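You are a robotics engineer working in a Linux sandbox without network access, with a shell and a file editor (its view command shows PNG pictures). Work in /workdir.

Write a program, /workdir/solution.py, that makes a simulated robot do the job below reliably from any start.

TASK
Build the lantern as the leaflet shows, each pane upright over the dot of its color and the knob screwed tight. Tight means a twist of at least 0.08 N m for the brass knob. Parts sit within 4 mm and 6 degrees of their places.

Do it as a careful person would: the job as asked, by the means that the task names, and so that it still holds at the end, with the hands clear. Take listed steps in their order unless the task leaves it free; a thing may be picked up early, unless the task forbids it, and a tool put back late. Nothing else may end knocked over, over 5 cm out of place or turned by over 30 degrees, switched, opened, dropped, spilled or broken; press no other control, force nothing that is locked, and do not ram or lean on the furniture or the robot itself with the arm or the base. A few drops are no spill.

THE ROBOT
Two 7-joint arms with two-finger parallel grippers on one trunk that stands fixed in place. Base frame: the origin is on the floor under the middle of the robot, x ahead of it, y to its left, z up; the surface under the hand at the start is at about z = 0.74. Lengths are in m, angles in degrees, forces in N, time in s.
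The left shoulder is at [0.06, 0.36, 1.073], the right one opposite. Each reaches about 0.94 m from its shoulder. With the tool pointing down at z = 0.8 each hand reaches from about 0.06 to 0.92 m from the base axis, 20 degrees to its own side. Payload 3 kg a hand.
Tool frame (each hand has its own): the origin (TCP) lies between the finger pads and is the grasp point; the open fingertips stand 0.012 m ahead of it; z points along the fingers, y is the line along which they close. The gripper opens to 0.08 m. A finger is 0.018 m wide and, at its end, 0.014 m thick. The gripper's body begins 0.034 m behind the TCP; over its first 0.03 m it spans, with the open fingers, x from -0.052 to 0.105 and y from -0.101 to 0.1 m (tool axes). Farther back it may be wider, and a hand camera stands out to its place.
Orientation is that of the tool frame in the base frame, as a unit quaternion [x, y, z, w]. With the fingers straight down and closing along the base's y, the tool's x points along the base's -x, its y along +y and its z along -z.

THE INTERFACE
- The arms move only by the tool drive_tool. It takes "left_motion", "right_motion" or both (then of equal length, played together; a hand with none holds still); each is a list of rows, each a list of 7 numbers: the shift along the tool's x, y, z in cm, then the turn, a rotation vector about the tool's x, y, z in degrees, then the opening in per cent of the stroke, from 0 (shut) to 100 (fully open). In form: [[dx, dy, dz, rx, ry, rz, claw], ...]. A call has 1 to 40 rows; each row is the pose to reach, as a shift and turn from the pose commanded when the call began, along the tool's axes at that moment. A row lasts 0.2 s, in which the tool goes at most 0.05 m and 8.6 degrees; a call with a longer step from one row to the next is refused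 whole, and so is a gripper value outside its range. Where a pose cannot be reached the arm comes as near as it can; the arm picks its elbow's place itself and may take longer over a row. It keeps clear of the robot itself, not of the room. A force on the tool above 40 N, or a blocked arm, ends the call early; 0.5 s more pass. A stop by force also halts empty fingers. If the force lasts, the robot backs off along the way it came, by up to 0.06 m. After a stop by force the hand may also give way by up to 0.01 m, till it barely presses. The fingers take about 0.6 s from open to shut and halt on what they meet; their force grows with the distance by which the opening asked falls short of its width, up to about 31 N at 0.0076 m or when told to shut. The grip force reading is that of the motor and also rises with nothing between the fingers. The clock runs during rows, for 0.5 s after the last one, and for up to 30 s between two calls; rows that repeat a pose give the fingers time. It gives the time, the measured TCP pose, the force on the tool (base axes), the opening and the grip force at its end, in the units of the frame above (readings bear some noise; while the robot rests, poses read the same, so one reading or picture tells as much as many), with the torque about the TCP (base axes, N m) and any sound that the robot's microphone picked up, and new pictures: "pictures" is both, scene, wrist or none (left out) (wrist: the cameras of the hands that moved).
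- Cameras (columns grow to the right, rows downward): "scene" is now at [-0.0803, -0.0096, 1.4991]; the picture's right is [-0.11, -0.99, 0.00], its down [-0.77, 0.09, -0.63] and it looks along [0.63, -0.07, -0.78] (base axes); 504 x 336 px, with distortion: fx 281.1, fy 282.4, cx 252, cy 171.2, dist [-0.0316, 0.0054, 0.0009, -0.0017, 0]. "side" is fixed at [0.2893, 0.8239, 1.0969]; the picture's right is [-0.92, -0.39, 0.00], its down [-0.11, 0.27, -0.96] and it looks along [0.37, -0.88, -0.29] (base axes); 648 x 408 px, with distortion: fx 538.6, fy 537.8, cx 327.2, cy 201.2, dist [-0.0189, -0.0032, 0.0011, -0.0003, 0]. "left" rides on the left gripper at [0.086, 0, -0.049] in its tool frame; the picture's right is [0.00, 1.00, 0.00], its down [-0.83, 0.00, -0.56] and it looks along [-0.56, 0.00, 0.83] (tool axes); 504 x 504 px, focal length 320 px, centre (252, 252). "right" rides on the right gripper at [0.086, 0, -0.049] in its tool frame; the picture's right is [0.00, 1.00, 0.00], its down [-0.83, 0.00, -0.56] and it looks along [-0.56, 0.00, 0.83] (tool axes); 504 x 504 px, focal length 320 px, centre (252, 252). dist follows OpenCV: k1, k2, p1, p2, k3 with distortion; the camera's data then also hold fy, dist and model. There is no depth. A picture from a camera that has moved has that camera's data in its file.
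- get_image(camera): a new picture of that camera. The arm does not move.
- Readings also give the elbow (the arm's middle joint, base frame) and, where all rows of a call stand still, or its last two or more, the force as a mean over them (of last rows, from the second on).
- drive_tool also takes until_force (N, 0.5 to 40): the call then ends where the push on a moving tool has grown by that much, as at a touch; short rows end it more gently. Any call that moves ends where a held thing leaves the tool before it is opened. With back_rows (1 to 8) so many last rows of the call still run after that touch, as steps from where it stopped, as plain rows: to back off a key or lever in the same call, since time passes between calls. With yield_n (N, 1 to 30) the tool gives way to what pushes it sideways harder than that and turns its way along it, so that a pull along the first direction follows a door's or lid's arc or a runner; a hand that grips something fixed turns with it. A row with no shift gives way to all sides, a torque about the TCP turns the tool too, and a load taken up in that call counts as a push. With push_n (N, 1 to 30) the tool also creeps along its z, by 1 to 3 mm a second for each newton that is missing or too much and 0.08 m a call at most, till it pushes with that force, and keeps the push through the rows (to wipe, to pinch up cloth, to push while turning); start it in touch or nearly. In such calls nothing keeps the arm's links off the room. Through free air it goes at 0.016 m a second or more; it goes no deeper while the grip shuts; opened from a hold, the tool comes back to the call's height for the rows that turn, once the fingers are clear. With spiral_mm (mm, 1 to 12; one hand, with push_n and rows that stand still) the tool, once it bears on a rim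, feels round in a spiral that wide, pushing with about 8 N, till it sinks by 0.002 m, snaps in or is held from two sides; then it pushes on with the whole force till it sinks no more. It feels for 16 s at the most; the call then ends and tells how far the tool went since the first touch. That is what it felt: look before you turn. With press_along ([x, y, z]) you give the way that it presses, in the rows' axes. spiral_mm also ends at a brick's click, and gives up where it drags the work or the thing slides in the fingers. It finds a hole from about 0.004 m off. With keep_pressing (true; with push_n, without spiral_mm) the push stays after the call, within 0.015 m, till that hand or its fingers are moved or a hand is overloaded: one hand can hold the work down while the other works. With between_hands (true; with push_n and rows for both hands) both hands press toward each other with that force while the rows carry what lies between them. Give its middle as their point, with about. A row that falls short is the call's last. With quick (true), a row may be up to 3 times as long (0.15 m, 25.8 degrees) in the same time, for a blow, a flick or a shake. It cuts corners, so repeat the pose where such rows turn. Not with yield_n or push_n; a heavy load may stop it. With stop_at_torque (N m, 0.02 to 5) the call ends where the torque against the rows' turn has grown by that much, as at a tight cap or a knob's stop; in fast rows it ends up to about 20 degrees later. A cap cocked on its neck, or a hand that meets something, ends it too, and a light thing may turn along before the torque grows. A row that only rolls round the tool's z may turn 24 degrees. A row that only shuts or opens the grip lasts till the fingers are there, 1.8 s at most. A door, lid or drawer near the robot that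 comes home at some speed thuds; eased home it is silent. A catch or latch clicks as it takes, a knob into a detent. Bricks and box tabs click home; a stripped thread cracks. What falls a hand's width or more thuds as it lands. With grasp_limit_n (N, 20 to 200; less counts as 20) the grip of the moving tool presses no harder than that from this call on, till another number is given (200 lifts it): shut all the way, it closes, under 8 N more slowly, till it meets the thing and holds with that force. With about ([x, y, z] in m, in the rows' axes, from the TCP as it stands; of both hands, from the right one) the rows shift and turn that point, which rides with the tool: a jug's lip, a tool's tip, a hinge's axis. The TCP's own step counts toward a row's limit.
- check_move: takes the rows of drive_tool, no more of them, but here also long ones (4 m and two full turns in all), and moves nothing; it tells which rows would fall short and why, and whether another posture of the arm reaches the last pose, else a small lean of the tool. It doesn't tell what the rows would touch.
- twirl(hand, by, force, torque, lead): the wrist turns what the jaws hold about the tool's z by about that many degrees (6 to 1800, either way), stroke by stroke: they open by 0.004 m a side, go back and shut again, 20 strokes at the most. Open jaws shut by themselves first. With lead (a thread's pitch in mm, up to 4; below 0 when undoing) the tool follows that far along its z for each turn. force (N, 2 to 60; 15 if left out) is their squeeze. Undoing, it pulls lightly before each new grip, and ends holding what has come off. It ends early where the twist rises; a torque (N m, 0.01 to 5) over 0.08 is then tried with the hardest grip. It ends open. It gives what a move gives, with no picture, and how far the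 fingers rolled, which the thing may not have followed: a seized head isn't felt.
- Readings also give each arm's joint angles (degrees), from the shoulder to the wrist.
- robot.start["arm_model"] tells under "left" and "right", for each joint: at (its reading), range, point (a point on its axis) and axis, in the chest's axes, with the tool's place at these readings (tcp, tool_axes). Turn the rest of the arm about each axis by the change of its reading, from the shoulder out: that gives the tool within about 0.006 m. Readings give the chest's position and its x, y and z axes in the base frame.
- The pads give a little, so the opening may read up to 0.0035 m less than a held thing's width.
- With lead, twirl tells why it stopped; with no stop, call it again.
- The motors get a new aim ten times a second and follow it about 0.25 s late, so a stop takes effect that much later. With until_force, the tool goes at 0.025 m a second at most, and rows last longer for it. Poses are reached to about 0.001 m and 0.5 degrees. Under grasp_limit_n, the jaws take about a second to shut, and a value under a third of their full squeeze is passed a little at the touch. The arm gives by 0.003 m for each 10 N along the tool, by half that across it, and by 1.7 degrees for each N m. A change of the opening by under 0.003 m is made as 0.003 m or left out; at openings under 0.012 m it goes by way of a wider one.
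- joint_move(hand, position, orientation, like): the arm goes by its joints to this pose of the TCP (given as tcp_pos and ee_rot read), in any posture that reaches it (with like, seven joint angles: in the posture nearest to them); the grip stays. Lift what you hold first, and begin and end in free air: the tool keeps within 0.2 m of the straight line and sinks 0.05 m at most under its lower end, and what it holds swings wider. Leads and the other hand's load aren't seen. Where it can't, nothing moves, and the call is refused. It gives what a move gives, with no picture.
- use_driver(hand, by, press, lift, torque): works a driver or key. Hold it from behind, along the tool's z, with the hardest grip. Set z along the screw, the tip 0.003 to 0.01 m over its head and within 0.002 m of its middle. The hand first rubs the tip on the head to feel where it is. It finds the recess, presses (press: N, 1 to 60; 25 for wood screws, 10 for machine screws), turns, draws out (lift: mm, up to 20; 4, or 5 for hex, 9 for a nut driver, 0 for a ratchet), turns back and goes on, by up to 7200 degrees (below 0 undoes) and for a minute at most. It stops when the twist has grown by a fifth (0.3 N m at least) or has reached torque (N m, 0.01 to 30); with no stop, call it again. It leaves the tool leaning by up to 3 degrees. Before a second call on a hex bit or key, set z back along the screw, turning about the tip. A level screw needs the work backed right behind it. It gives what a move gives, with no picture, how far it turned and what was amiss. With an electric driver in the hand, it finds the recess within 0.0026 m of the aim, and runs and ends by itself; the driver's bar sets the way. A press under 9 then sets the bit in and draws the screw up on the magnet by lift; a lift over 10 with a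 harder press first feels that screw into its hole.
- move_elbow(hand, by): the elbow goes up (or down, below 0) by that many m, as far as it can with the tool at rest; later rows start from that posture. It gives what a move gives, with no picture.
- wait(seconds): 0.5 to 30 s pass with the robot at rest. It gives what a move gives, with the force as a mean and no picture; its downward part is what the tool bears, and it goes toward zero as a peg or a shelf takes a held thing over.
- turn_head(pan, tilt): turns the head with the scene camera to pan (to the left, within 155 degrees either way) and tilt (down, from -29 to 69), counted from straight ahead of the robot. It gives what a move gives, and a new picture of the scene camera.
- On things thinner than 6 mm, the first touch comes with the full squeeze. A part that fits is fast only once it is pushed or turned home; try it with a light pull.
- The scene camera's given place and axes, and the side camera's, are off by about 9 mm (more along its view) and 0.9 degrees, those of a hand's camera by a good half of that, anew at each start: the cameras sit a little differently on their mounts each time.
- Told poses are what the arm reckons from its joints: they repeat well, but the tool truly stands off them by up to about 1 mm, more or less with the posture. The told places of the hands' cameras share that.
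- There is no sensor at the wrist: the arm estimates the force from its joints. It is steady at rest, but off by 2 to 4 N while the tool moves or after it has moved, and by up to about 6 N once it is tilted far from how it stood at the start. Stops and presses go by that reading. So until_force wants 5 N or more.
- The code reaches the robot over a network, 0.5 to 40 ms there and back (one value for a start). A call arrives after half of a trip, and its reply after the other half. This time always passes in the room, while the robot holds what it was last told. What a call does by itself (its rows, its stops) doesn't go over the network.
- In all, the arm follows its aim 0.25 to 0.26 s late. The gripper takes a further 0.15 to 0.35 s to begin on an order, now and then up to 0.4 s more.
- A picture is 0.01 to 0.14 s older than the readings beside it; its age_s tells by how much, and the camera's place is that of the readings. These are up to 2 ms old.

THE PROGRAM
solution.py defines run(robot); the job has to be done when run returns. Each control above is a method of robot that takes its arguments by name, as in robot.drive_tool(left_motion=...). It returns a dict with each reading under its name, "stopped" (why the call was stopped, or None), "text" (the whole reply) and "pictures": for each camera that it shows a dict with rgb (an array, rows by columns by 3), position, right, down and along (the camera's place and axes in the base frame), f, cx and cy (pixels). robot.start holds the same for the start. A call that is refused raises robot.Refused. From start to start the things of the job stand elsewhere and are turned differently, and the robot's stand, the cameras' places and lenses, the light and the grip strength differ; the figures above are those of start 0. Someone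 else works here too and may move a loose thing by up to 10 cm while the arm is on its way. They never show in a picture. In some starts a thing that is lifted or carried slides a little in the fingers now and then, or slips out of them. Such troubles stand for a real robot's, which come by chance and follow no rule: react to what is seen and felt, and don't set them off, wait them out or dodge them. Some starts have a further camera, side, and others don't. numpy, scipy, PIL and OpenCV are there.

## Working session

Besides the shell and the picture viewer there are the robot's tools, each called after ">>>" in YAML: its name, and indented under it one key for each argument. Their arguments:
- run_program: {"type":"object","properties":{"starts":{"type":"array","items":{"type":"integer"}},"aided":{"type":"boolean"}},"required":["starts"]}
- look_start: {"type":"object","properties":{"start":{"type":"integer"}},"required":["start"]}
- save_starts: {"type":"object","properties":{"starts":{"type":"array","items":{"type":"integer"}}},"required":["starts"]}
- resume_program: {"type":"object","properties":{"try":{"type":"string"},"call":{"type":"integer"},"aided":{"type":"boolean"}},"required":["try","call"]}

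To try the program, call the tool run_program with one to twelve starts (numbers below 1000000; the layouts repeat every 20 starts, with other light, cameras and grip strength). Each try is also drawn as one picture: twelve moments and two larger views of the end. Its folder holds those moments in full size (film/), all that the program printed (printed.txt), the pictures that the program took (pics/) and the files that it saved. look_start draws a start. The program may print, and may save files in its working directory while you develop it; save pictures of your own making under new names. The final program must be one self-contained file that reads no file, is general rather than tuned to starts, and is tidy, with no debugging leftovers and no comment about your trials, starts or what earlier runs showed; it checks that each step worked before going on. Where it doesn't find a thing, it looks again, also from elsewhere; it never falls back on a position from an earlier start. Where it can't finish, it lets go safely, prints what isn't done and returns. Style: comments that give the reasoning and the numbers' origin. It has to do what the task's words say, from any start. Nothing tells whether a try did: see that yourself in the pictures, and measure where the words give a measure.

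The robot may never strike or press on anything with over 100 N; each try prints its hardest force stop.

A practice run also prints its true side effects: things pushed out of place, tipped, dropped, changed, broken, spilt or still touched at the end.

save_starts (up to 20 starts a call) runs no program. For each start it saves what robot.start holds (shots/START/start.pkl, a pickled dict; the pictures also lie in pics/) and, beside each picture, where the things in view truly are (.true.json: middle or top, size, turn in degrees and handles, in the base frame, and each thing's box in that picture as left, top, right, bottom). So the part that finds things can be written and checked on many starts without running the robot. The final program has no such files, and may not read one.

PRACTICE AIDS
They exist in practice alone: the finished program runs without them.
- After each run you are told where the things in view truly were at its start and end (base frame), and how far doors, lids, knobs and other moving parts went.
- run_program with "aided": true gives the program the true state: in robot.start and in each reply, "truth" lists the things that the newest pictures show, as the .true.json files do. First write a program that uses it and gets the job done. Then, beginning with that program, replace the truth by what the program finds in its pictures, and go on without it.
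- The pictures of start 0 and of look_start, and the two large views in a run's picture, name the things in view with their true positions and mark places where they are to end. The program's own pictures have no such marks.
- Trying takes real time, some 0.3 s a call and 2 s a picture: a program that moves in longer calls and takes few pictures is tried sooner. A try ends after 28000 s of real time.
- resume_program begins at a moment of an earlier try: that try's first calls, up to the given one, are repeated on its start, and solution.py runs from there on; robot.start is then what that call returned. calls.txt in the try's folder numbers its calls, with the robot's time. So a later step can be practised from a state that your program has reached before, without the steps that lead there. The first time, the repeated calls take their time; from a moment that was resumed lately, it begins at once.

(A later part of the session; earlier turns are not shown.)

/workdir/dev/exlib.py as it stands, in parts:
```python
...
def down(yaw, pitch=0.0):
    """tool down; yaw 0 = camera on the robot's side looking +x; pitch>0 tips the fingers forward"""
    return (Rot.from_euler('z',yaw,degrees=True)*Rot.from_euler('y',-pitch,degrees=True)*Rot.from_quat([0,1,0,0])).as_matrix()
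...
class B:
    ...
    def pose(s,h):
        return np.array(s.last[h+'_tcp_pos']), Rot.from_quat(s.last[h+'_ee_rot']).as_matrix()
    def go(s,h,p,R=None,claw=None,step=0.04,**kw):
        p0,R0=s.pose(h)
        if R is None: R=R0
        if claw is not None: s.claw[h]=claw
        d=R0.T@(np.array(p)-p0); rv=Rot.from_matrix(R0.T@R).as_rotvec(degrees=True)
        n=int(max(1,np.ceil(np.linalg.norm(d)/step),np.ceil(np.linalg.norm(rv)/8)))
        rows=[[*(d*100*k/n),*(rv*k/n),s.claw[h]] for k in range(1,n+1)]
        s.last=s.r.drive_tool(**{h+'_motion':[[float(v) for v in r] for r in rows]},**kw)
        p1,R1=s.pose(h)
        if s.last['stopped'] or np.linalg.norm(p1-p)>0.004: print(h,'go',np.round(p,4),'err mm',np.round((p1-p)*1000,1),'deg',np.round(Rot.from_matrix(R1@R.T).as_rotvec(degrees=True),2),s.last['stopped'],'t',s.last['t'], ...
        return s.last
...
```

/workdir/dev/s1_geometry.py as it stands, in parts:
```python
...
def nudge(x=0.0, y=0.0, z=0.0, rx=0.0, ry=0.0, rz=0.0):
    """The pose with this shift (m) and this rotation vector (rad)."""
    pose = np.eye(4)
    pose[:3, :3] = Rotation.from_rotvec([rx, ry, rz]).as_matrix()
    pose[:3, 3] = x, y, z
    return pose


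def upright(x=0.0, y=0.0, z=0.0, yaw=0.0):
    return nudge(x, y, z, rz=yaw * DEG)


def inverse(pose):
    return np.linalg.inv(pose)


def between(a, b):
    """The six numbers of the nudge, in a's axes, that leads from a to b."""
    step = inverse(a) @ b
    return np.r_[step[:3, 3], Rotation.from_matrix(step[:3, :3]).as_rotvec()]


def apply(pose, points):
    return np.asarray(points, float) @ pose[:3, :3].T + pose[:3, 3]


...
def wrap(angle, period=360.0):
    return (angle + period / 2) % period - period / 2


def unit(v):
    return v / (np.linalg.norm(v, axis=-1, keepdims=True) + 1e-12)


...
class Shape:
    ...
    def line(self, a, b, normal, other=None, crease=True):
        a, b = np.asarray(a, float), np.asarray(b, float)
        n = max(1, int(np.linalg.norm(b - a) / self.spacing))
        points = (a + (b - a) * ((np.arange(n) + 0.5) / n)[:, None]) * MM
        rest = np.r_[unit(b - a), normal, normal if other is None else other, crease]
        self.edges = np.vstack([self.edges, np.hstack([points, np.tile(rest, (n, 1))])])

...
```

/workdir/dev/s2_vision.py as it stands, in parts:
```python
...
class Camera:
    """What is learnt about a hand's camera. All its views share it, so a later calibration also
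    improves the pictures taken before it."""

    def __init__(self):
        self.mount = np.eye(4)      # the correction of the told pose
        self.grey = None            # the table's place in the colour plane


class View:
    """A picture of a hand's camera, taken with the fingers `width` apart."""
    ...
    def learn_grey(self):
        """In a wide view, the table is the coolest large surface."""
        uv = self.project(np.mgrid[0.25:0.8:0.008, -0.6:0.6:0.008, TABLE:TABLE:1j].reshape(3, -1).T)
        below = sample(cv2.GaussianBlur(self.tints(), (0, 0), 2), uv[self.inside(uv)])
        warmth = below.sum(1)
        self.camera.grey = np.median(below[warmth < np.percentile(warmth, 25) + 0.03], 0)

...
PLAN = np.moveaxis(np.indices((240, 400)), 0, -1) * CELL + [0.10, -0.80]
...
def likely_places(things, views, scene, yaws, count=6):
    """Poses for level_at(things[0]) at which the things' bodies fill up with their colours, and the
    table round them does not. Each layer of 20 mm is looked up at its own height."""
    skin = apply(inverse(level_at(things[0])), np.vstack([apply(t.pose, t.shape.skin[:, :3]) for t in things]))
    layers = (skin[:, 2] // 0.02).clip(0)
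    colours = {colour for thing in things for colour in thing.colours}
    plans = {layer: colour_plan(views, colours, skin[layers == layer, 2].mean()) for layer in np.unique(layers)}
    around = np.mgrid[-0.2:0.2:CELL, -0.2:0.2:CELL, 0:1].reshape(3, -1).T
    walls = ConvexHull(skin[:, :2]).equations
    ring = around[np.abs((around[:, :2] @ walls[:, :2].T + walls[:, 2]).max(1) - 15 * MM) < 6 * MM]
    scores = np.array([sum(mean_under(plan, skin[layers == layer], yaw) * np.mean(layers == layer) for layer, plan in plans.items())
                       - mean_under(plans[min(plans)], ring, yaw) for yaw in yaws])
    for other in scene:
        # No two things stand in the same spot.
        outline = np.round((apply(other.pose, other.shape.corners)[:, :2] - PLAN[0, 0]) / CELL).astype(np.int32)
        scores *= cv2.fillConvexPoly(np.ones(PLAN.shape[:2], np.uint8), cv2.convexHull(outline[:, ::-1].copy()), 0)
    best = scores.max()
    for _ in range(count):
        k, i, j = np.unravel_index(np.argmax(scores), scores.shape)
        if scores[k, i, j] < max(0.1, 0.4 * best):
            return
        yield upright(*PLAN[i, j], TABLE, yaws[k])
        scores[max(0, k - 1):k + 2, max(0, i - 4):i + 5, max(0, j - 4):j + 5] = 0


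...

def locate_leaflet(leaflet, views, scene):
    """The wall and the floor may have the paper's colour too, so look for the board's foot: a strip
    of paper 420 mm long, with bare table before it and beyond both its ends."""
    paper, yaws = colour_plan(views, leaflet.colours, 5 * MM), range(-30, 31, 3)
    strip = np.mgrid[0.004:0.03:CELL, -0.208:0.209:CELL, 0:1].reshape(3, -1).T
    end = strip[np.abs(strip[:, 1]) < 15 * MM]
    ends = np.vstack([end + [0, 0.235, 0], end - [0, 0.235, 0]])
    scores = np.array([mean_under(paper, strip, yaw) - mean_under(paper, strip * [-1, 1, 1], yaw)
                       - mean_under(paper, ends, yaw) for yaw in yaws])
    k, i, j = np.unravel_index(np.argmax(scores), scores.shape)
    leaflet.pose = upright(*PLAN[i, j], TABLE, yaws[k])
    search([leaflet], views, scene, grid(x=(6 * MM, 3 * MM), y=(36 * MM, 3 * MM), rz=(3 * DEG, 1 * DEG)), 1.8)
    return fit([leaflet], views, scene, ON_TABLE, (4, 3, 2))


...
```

View /tmp/a.png

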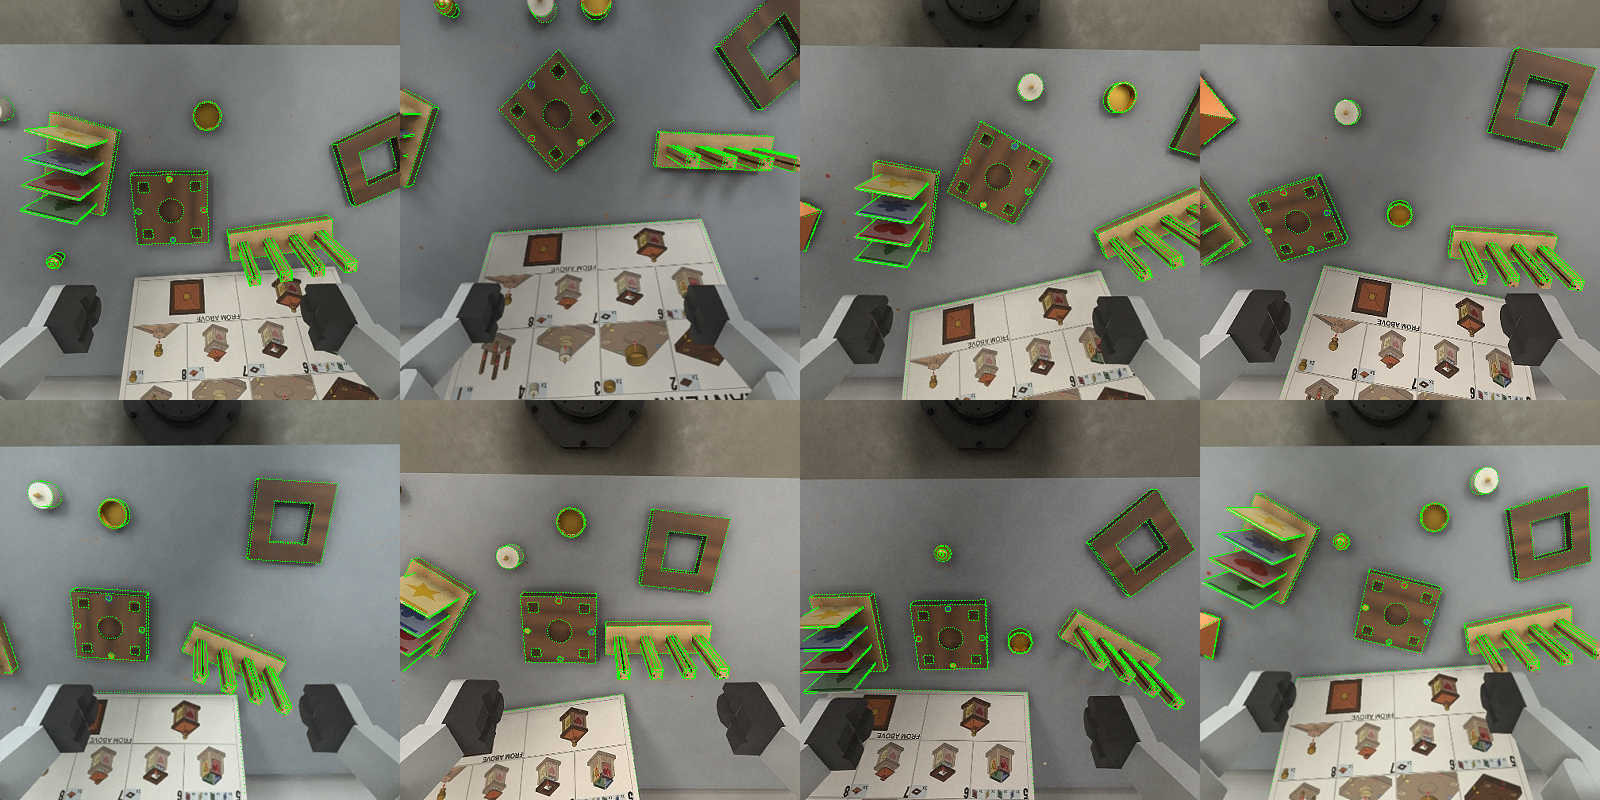

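```bash
cd /workdir && python - <<'E'
s=open('dev/s2_vision.py').read()
s=s.replace('''def locate_leaflet(leaflet, views, scene):
    """The wall and the floor may have the paper's colour too, so look for the board's foot: a strip
    of paper 420 mm long, with bare table before it and beyond both its ends."""''','''def locate_leaflet(leaflet, views, scene, behind):
    """The wall may have the paper's colour too, so look for the board's foot, at an x over `behind`:
    a strip of paper 420 mm long, with bare table before it and beyond both its ends."""''')
s=s.replace("k, i, j = np.unravel_index(np.argmax(scores), scores.shape)\n    leaflet.pose","k, i, j = np.unravel_index(np.argmax(scores * (PLAN[..., 0] > behind)), scores.shape)\n    leaflet.pose")
open('dev/s2_vision.py','w').write(s)
E
cat > dev/s3_arm.py <<'E'


# ----------------------------------------------------------------------------------------------
# Moving
# ----------------------------------------------------------------------------------------------

def hand_pose(x=0.0, y=0.0, z=0.0, yaw=0.0, pitch=0.0):
    """The tool pointing down. At yaw 0 its camera is on the robot's side and looks ahead; a
    positive pitch tips the fingers away from the camera's side."""
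    return upright(x, y, z, yaw) @ nudge(ry=(180 - pitch) * DEG)


def raised(pose, by):
    return nudge(z=by) @ pose


def at_height(pose, z):
    return raised(pose, z - pose[2, 3])


def clearance(pose, opening, points):
    """The least distance between these points and the hand, taken as boxes in the tool's axes that
    reach up without end, so that it holds for the way down too."""
    gap = opening / 2 / MM
    boxes = np.array([  # x from, x to, y from, y to, z of the underside; from the task's figures
        [-9, 9, gap, gap + 14, 12], [-9, 9, -gap - 14, -gap, 12],           # fingertips
        [-12, 12, gap, gap + 27, -10], [-12, 12, -gap - 27, -gap, -10],     # fingers
        [-34, 34, -104, 104, -34], [-52, 52, -104, 104, -60],               # body
        [0, 110, -25, 25, -34], [-90, 110, -104, 104, -135]]) * MM          # camera, wrist
    x, y, z = apply(inverse(pose), points).T[:, :, None]
    outside = np.stack([np.maximum(boxes[:, 0] - x, x - boxes[:, 1]), np.maximum(boxes[:, 2] - y, y - boxes[:, 3]), z - boxes[:, 4]])
    return (np.linalg.norm(outside.clip(0), axis=0) + outside.max(0).clip(max=0)).min()


class Arm:
    def __init__(self, robot, name):
        self.robot, self.name = robot, name
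        self.side = 1 if name == "left" else -1
        self.shoulder = np.array([0.06, 0.36 * self.side, 1.073])
        self.camera = Camera()
        self.claw = 100.0           # the opening last asked for, in per cent
        self.held = None            # the part between the fingers ...
        self.hold = None            # ... and its pose in the tool's axes
        self.note(robot.start)

    def note(self, reply):
        self.pose = np.eye(4)
        self.pose[:3, :3] = Rotation.from_quat(reply[self.name + "_ee_rot"]).as_matrix()
        self.pose[:3, 3] = reply[self.name + "_tcp_pos"]
        self.width = reply[self.name + "_grip_width"]
        if self.held:
            self.held.pose = self.pose @ self.hold
        return reply

    def middle_yaw(self, pose):
        """The yaw at which the last joint is in the middle of its range, with the tool there."""
        x, y = pose[:2, 3] - self.shoulder[:2]
        return np.arctan2(y, x) / DEG - 45 * self.side

    def roll(self, pose):
        """The last joint's angle for this pose; its range is 164 degrees either way."""
        return wrap(np.arctan2(-pose[0, 1], pose[1, 1]) / DEG - self.middle_yaw(pose))

    def spare_reach(self, pose):
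        """By the arm's model the wrist lies 0.207 m behind the TCP and 0.088 m aside, toward the
        shoulder, and gets 0.719 m from the shoulder with the elbow at its straightest."""
        out = apply(pose, [0, 0, -0.207]) - self.shoulder
        along = out @ pose[:3, 2]
        return 0.719 - np.hypot(along, np.sqrt(out @ out - along ** 2) - 0.088)

    def within_reach(self, pose):
        """The pose, drawn toward the shoulder if need be: good enough to take a picture from."""
        inward = unit(self.shoulder[:2] - pose[:2, 3])
        while self.spare_reach(pose) < 15 * MM:
            pose = nudge(*inward * 5 * MM) @ pose
        return pose

    def path(self, start, end, shares):
        """Poses along the straight line. The yaw goes the way round that the last joint allows."""
        yaws = [self.middle_yaw(pose) + self.roll(pose) for pose in (start, end)]
        first, last = (upright(yaw=-yaw) @ nudge(*-pose[:3, 3]) @ pose for yaw, pose in zip(yaws, (start, end)))
        return [upright(*(start[:3, 3] * (1 - s) + end[:3, 3] * s), yaws[0] * (1 - s) + yaws[1] * s)
                @ first @ nudge(*between(first, last) * s) for s in shares]

    def drive(self, poses, **options):
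        """Go through these poses. Gives the reason if the robot stopped short."""
        for k in range(0, len(poses), 20):      # 20 rows turn by under 180 degrees
            origin = poses[k - 1] if k else self.pose
            rows = [[*(between(origin, pose) * np.repeat([100, 1 / DEG], 3)).tolist(), self.claw] for pose in poses[k:k + 20]]
            stopped = self.note(self.robot.drive_tool(**{self.name + "_motion": rows}, **options))["stopped"]
            if stopped:
                return stopped
        return None

    def move(self, target):
        """A straight move that starts and ends softly. Its fastest row is 1.5 times its mean one,
        and a row may go 0.05 m and 8.6 degrees."""
        probe = self.path(self.pose, target, [0, 0.1])
        step = between(*probe) * 10
        count = int(max(np.linalg.norm(step[:3]) / 0.028, np.linalg.norm(step[3:]) / DEG / 5.2)) + 2
        shares = np.arange(1, count + 1) / count
        return self.drive(self.path(self.pose, target, shares ** 2 * (3 - 2 * shares)))

    def feel(self, target, step=2 * MM, force=7.0):
        """A slow move that ends at a touch; says whether it did. The force reading is up to 4 N off."""
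        count = int(np.linalg.norm(target[:3, 3] - self.pose[:3, 3]) / step) + 1
        return bool(self.drive(self.path(self.pose, target, np.arange(1, count + 1) / count), until_force=force))

    def set_fingers(self, opening):
        self.claw = float(np.clip(opening / 0.08 * 100, 0, 100))
        self.drive([self.pose] * 3)

    def look(self):
        """A picture, once the arm has settled. Its pose reading is the steadier one."""
        self.note(self.robot.wait(seconds=0.5))
        view = View(self.robot.get_image(camera=self.name)["pictures"][self.name], self.camera, self.width)
        self.pose = view.tool
        if self.camera.grey is None:
            view.learn_grey()
        if self.held:
            self.held.pose = self.pose @ self.hold
        return view
E
cat > /tmp/lay.py <<'E'
import json,glob,numpy as np
for s in range(20):
    T={}
    for f in glob.glob(f'/workdir/shots/{s}/pics/*.true.json'):
        for t in json.load(open(f))['things']: T[t['name']]=t
    print(s,' '.join('%s(%.2f,%.2f,%d)'%(n.split()[-2][:4] if n.endswith('block') else n.split()[-1][:4],*T[n]['centre'][:2],T[n]['yaw']) for n in ('lantern base','post block','pane block','top frame','copper roof','brass cup','battery tea light','brass knob','leaflet') if n in T))
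E
python /tmp/lay.py; cat runs/005_start0/printed.txt | tail -20
```

```text
0 base(0.64,0.02,-62) post(0.63,0.30,-108) pane(0.61,-0.18,-118) fram(0.44,0.21,10) roof(0.52,-0.43,78) cup(0.41,-0.09,155) ligh(0.49,0.03,-83) knob(0.45,-0.34,-110)
1 base(0.63,0.01,-179) post(0.70,0.22,-81) pane(0.55,-0.15,-106) fram(0.54,0.39,-64) roof(0.56,-0.41,148) cup(0.47,0.08,97) ligh(0.46,-0.27,-160) knob(0.74,-0.22,60)
2 base(0.46,-0.01,41) post(0.52,0.27,-91) pane(0.49,-0.30,-119) fram(0.35,0.34,-136) roof(0.41,-0.54,47) cup(0.29,0.06,-4) ligh(0.30,-0.03,-176) knob(0.30,-0.17,-156)
3 base(0.56,0.07,-27) post(0.66,0.36,-63) pane(0.63,-0.11,-101) fram(0.47,0.45,-15) roof(0.65,-0.34,60) cup(0.43,0.26,-53) ligh(0.42,0.11,-11) knob(0.48,-0.38,-165)
4 base(0.51,-0.01,136) post(0.56,0.25,-88) pane(0.58,-0.25,-91) fram(0.41,0.36,-105) roof(0.38,-0.27,44) cup(0.30,-0.04,-25) ligh(0.30,0.03,100) knob(0.36,0.08,179)
5 base(0.66,-0.13,-72) post(0.70,0.26,-93) pane(0.66,-0.33,-63) fram(0.44,0.29,-102) roof(0.46,-0.29,-57) cup(0.64,0.06,152) ligh(0.46,-0.03,149) knob(0.48,-0.45,173)
6 base(0.55,0.02,-68) post(0.61,0.29,-92) pane(0.60,-0.28,-101) fram(0.46,0.24,49) roof(0.41,-0.24,-97) cup(0.40,0.10,-25) ligh(0.40,-0.05,51) knob(0.59,-0.14,-135)
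7 base(0.67,-0.11,-5) post(0.73,0.13,-115) pane(0.69,-0.38,-87) fram(0.48,0.21,-93) roof(0.48,-0.53,-35) cup(0.46,-0.08,-144) ligh(0.43,-0.19,-9) knob(0.43,-0.37,11)
8 base(0.54,0.10,-30) post(0.62,0.33,-84) pane(0.58,-0.23,-88) fram(0.41,0.33,-45) roof(0.41,-0.33,21) cup(0.38,0.18,78) ligh(0.35,0.07,5) knob(0.65,-0.09,-96)
9 base(0.54,0.14,-3) post(0.65,0.40,-81) pane(0.58,-0.14,-76) fram(0.37,0.34,99) roof(0.34,-0.24,-22) cup(0.50,0.38,0) ligh(0.37,0.06,-100) knob(0.45,0.02,-164)
10 base(0.68,-0.02,-91) post(0.70,0.17,-89) pane(0.64,-0.26,-125) fram(0.53,0.20,-96) roof(0.66,-0.50,45) cup(0.48,0.01,103) ligh(0.54,-0.10,-96) knob(0.43,-0.28,107)
11 base(0.54,-0.12,140) pane(0.66,-0.36,-96) fram(0.49,0.21,154) roof(0.48,-0.46,-110) cup(0.55,0.02,-74) ligh(0.71,-0.16,159) knob(0.40,-0.08,177)
12 base(0.44,0.01,156) post(0.66,0.17,-80) pane(0.52,-0.17,-103) fram(0.43,0.39,-164) roof(0.44,-0.45,-9) cup(0.45,0.16,173) ligh(0.69,-0.11,-154) knob(0.65,-0.04,14)
13 base(0.69,-0.02,1) post(0.71,0.29,-120) pane(0.69,-0.22,-88) fram(0.52,0.31,131) roof(0.60,-0.41,125) cup(0.70,0.11,12) ligh(0.47,-0.45,94) knob(0.53,-0.03,-152)
14 base(0.61,-0.00,-56) post(0.55,0.27,-76) pane(0.50,-0.27,-69) fram(0.40,0.18,-88) roof(0.58,-0.47,-19) cup(0.70,0.22,12) ligh(0.43,-0.11,-79) knob(0.39,0.02,14)
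15 base(0.60,-0.07,63) post(0.64,0.20,-116) pane(0.58,-0.35,-87) fram(0.43,0.19,155) roof(0.42,-0.33,-95) cup(0.40,-0.12,-36) ligh(0.42,-0.52,160) knob(0.46,-0.04,-109)
16 base(0.49,0.04,20) post(0.63,0.26,-64) pane(0.59,-0.20,-113) fram(0.47,0.35,-88) roof(0.47,-0.42,-142) cup(0.42,-0.11,67) ligh(0.34,-0.17,-55) knob(0.43,-0.18,-29)
17 base(0.65,0.06,-104) post(0.68,0.30,-77) pane(0.53,-0.17,-121) fram(0.50,0.33,106) roof(0.69,-0.35,68) cup(0.47,0.12,-125) ligh(0.41,0.20,56) knob(0.51,-0.04,-20)
18 base(0.70,-0.01,86) post(0.72,0.18,-105) pane(0.66,-0.19,-95) fram(0.55,0.23,25) roof(0.57,-0.52,20) cup(0.46,0.01,-117) ligh(0.64,-0.41,-90) knob(0.53,-0.36,-121)
19 base(0.58,0.09,-55) post(0.73,0.34,-100) pane(0.68,-0.19,-101) fram(0.48,0.47,-26) roof(0.47,-0.26,140) cup(0.46,0.29,104) ligh(0.67,-0.32,-6) knob(0.57,-0.08,-130)
left grip 0 0.018 30.9 None
[-1.75, -0.51, 0.23]
left go [0.603 0.232 0.855] err mm [0.3 0.  3.6] deg [-0.02 -0.11  0.28] stopped in row 6 (left hand): the force on the tool changed by as much as was asked; the commanded pose now lies on the row's line, as far along as the tool got t 24.6 F [-1.9, -0.4, -0.5] w 0.018
left grip 45 0.0361 0.1 None
left grip 0 0.0308 30.5 None
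[-2.18, -0.78, -1.78]
left grip 70 0.0559 0.0 None
right grip 0 0.0031 31.2 None
[-0.85, -0.08, -0.29]
right go [ 0.554 -0.152  0.832] err mm [ 0.1 -0.1  2.9] deg [ 0.28 -0.24  0.01] stopped in row 6 (right hand): the force on the tool changed by as much as was asked; the commanded pose now lies on the row's line, as far along as the tool got t 92.1 F [-1.1, -1.2, 1.0] w 0.0031
right grip 25 0.02 0.1 None
right grip 0 0.0 22.9 None
[-0.52, -1.22, -0.56]
right grip 70 0.0559 0.1 None
right grip 0 0.0251 31.1 None
[0.62, -0.57, -2.01]
right go [ 0.453 -0.338  0.759] err mm [-0.4 -0.7  2.7] deg [ 0.    0.   -0.02] stopped in row 6 (right hand): the force on the tool changed by as much as was asked; the commanded pose now lies on the row's line, as far along as the tool got t 153.5 F [-1.5, 0.3, -1.0] w 0.0251
right grip 70 0.0561 0.1 None
```

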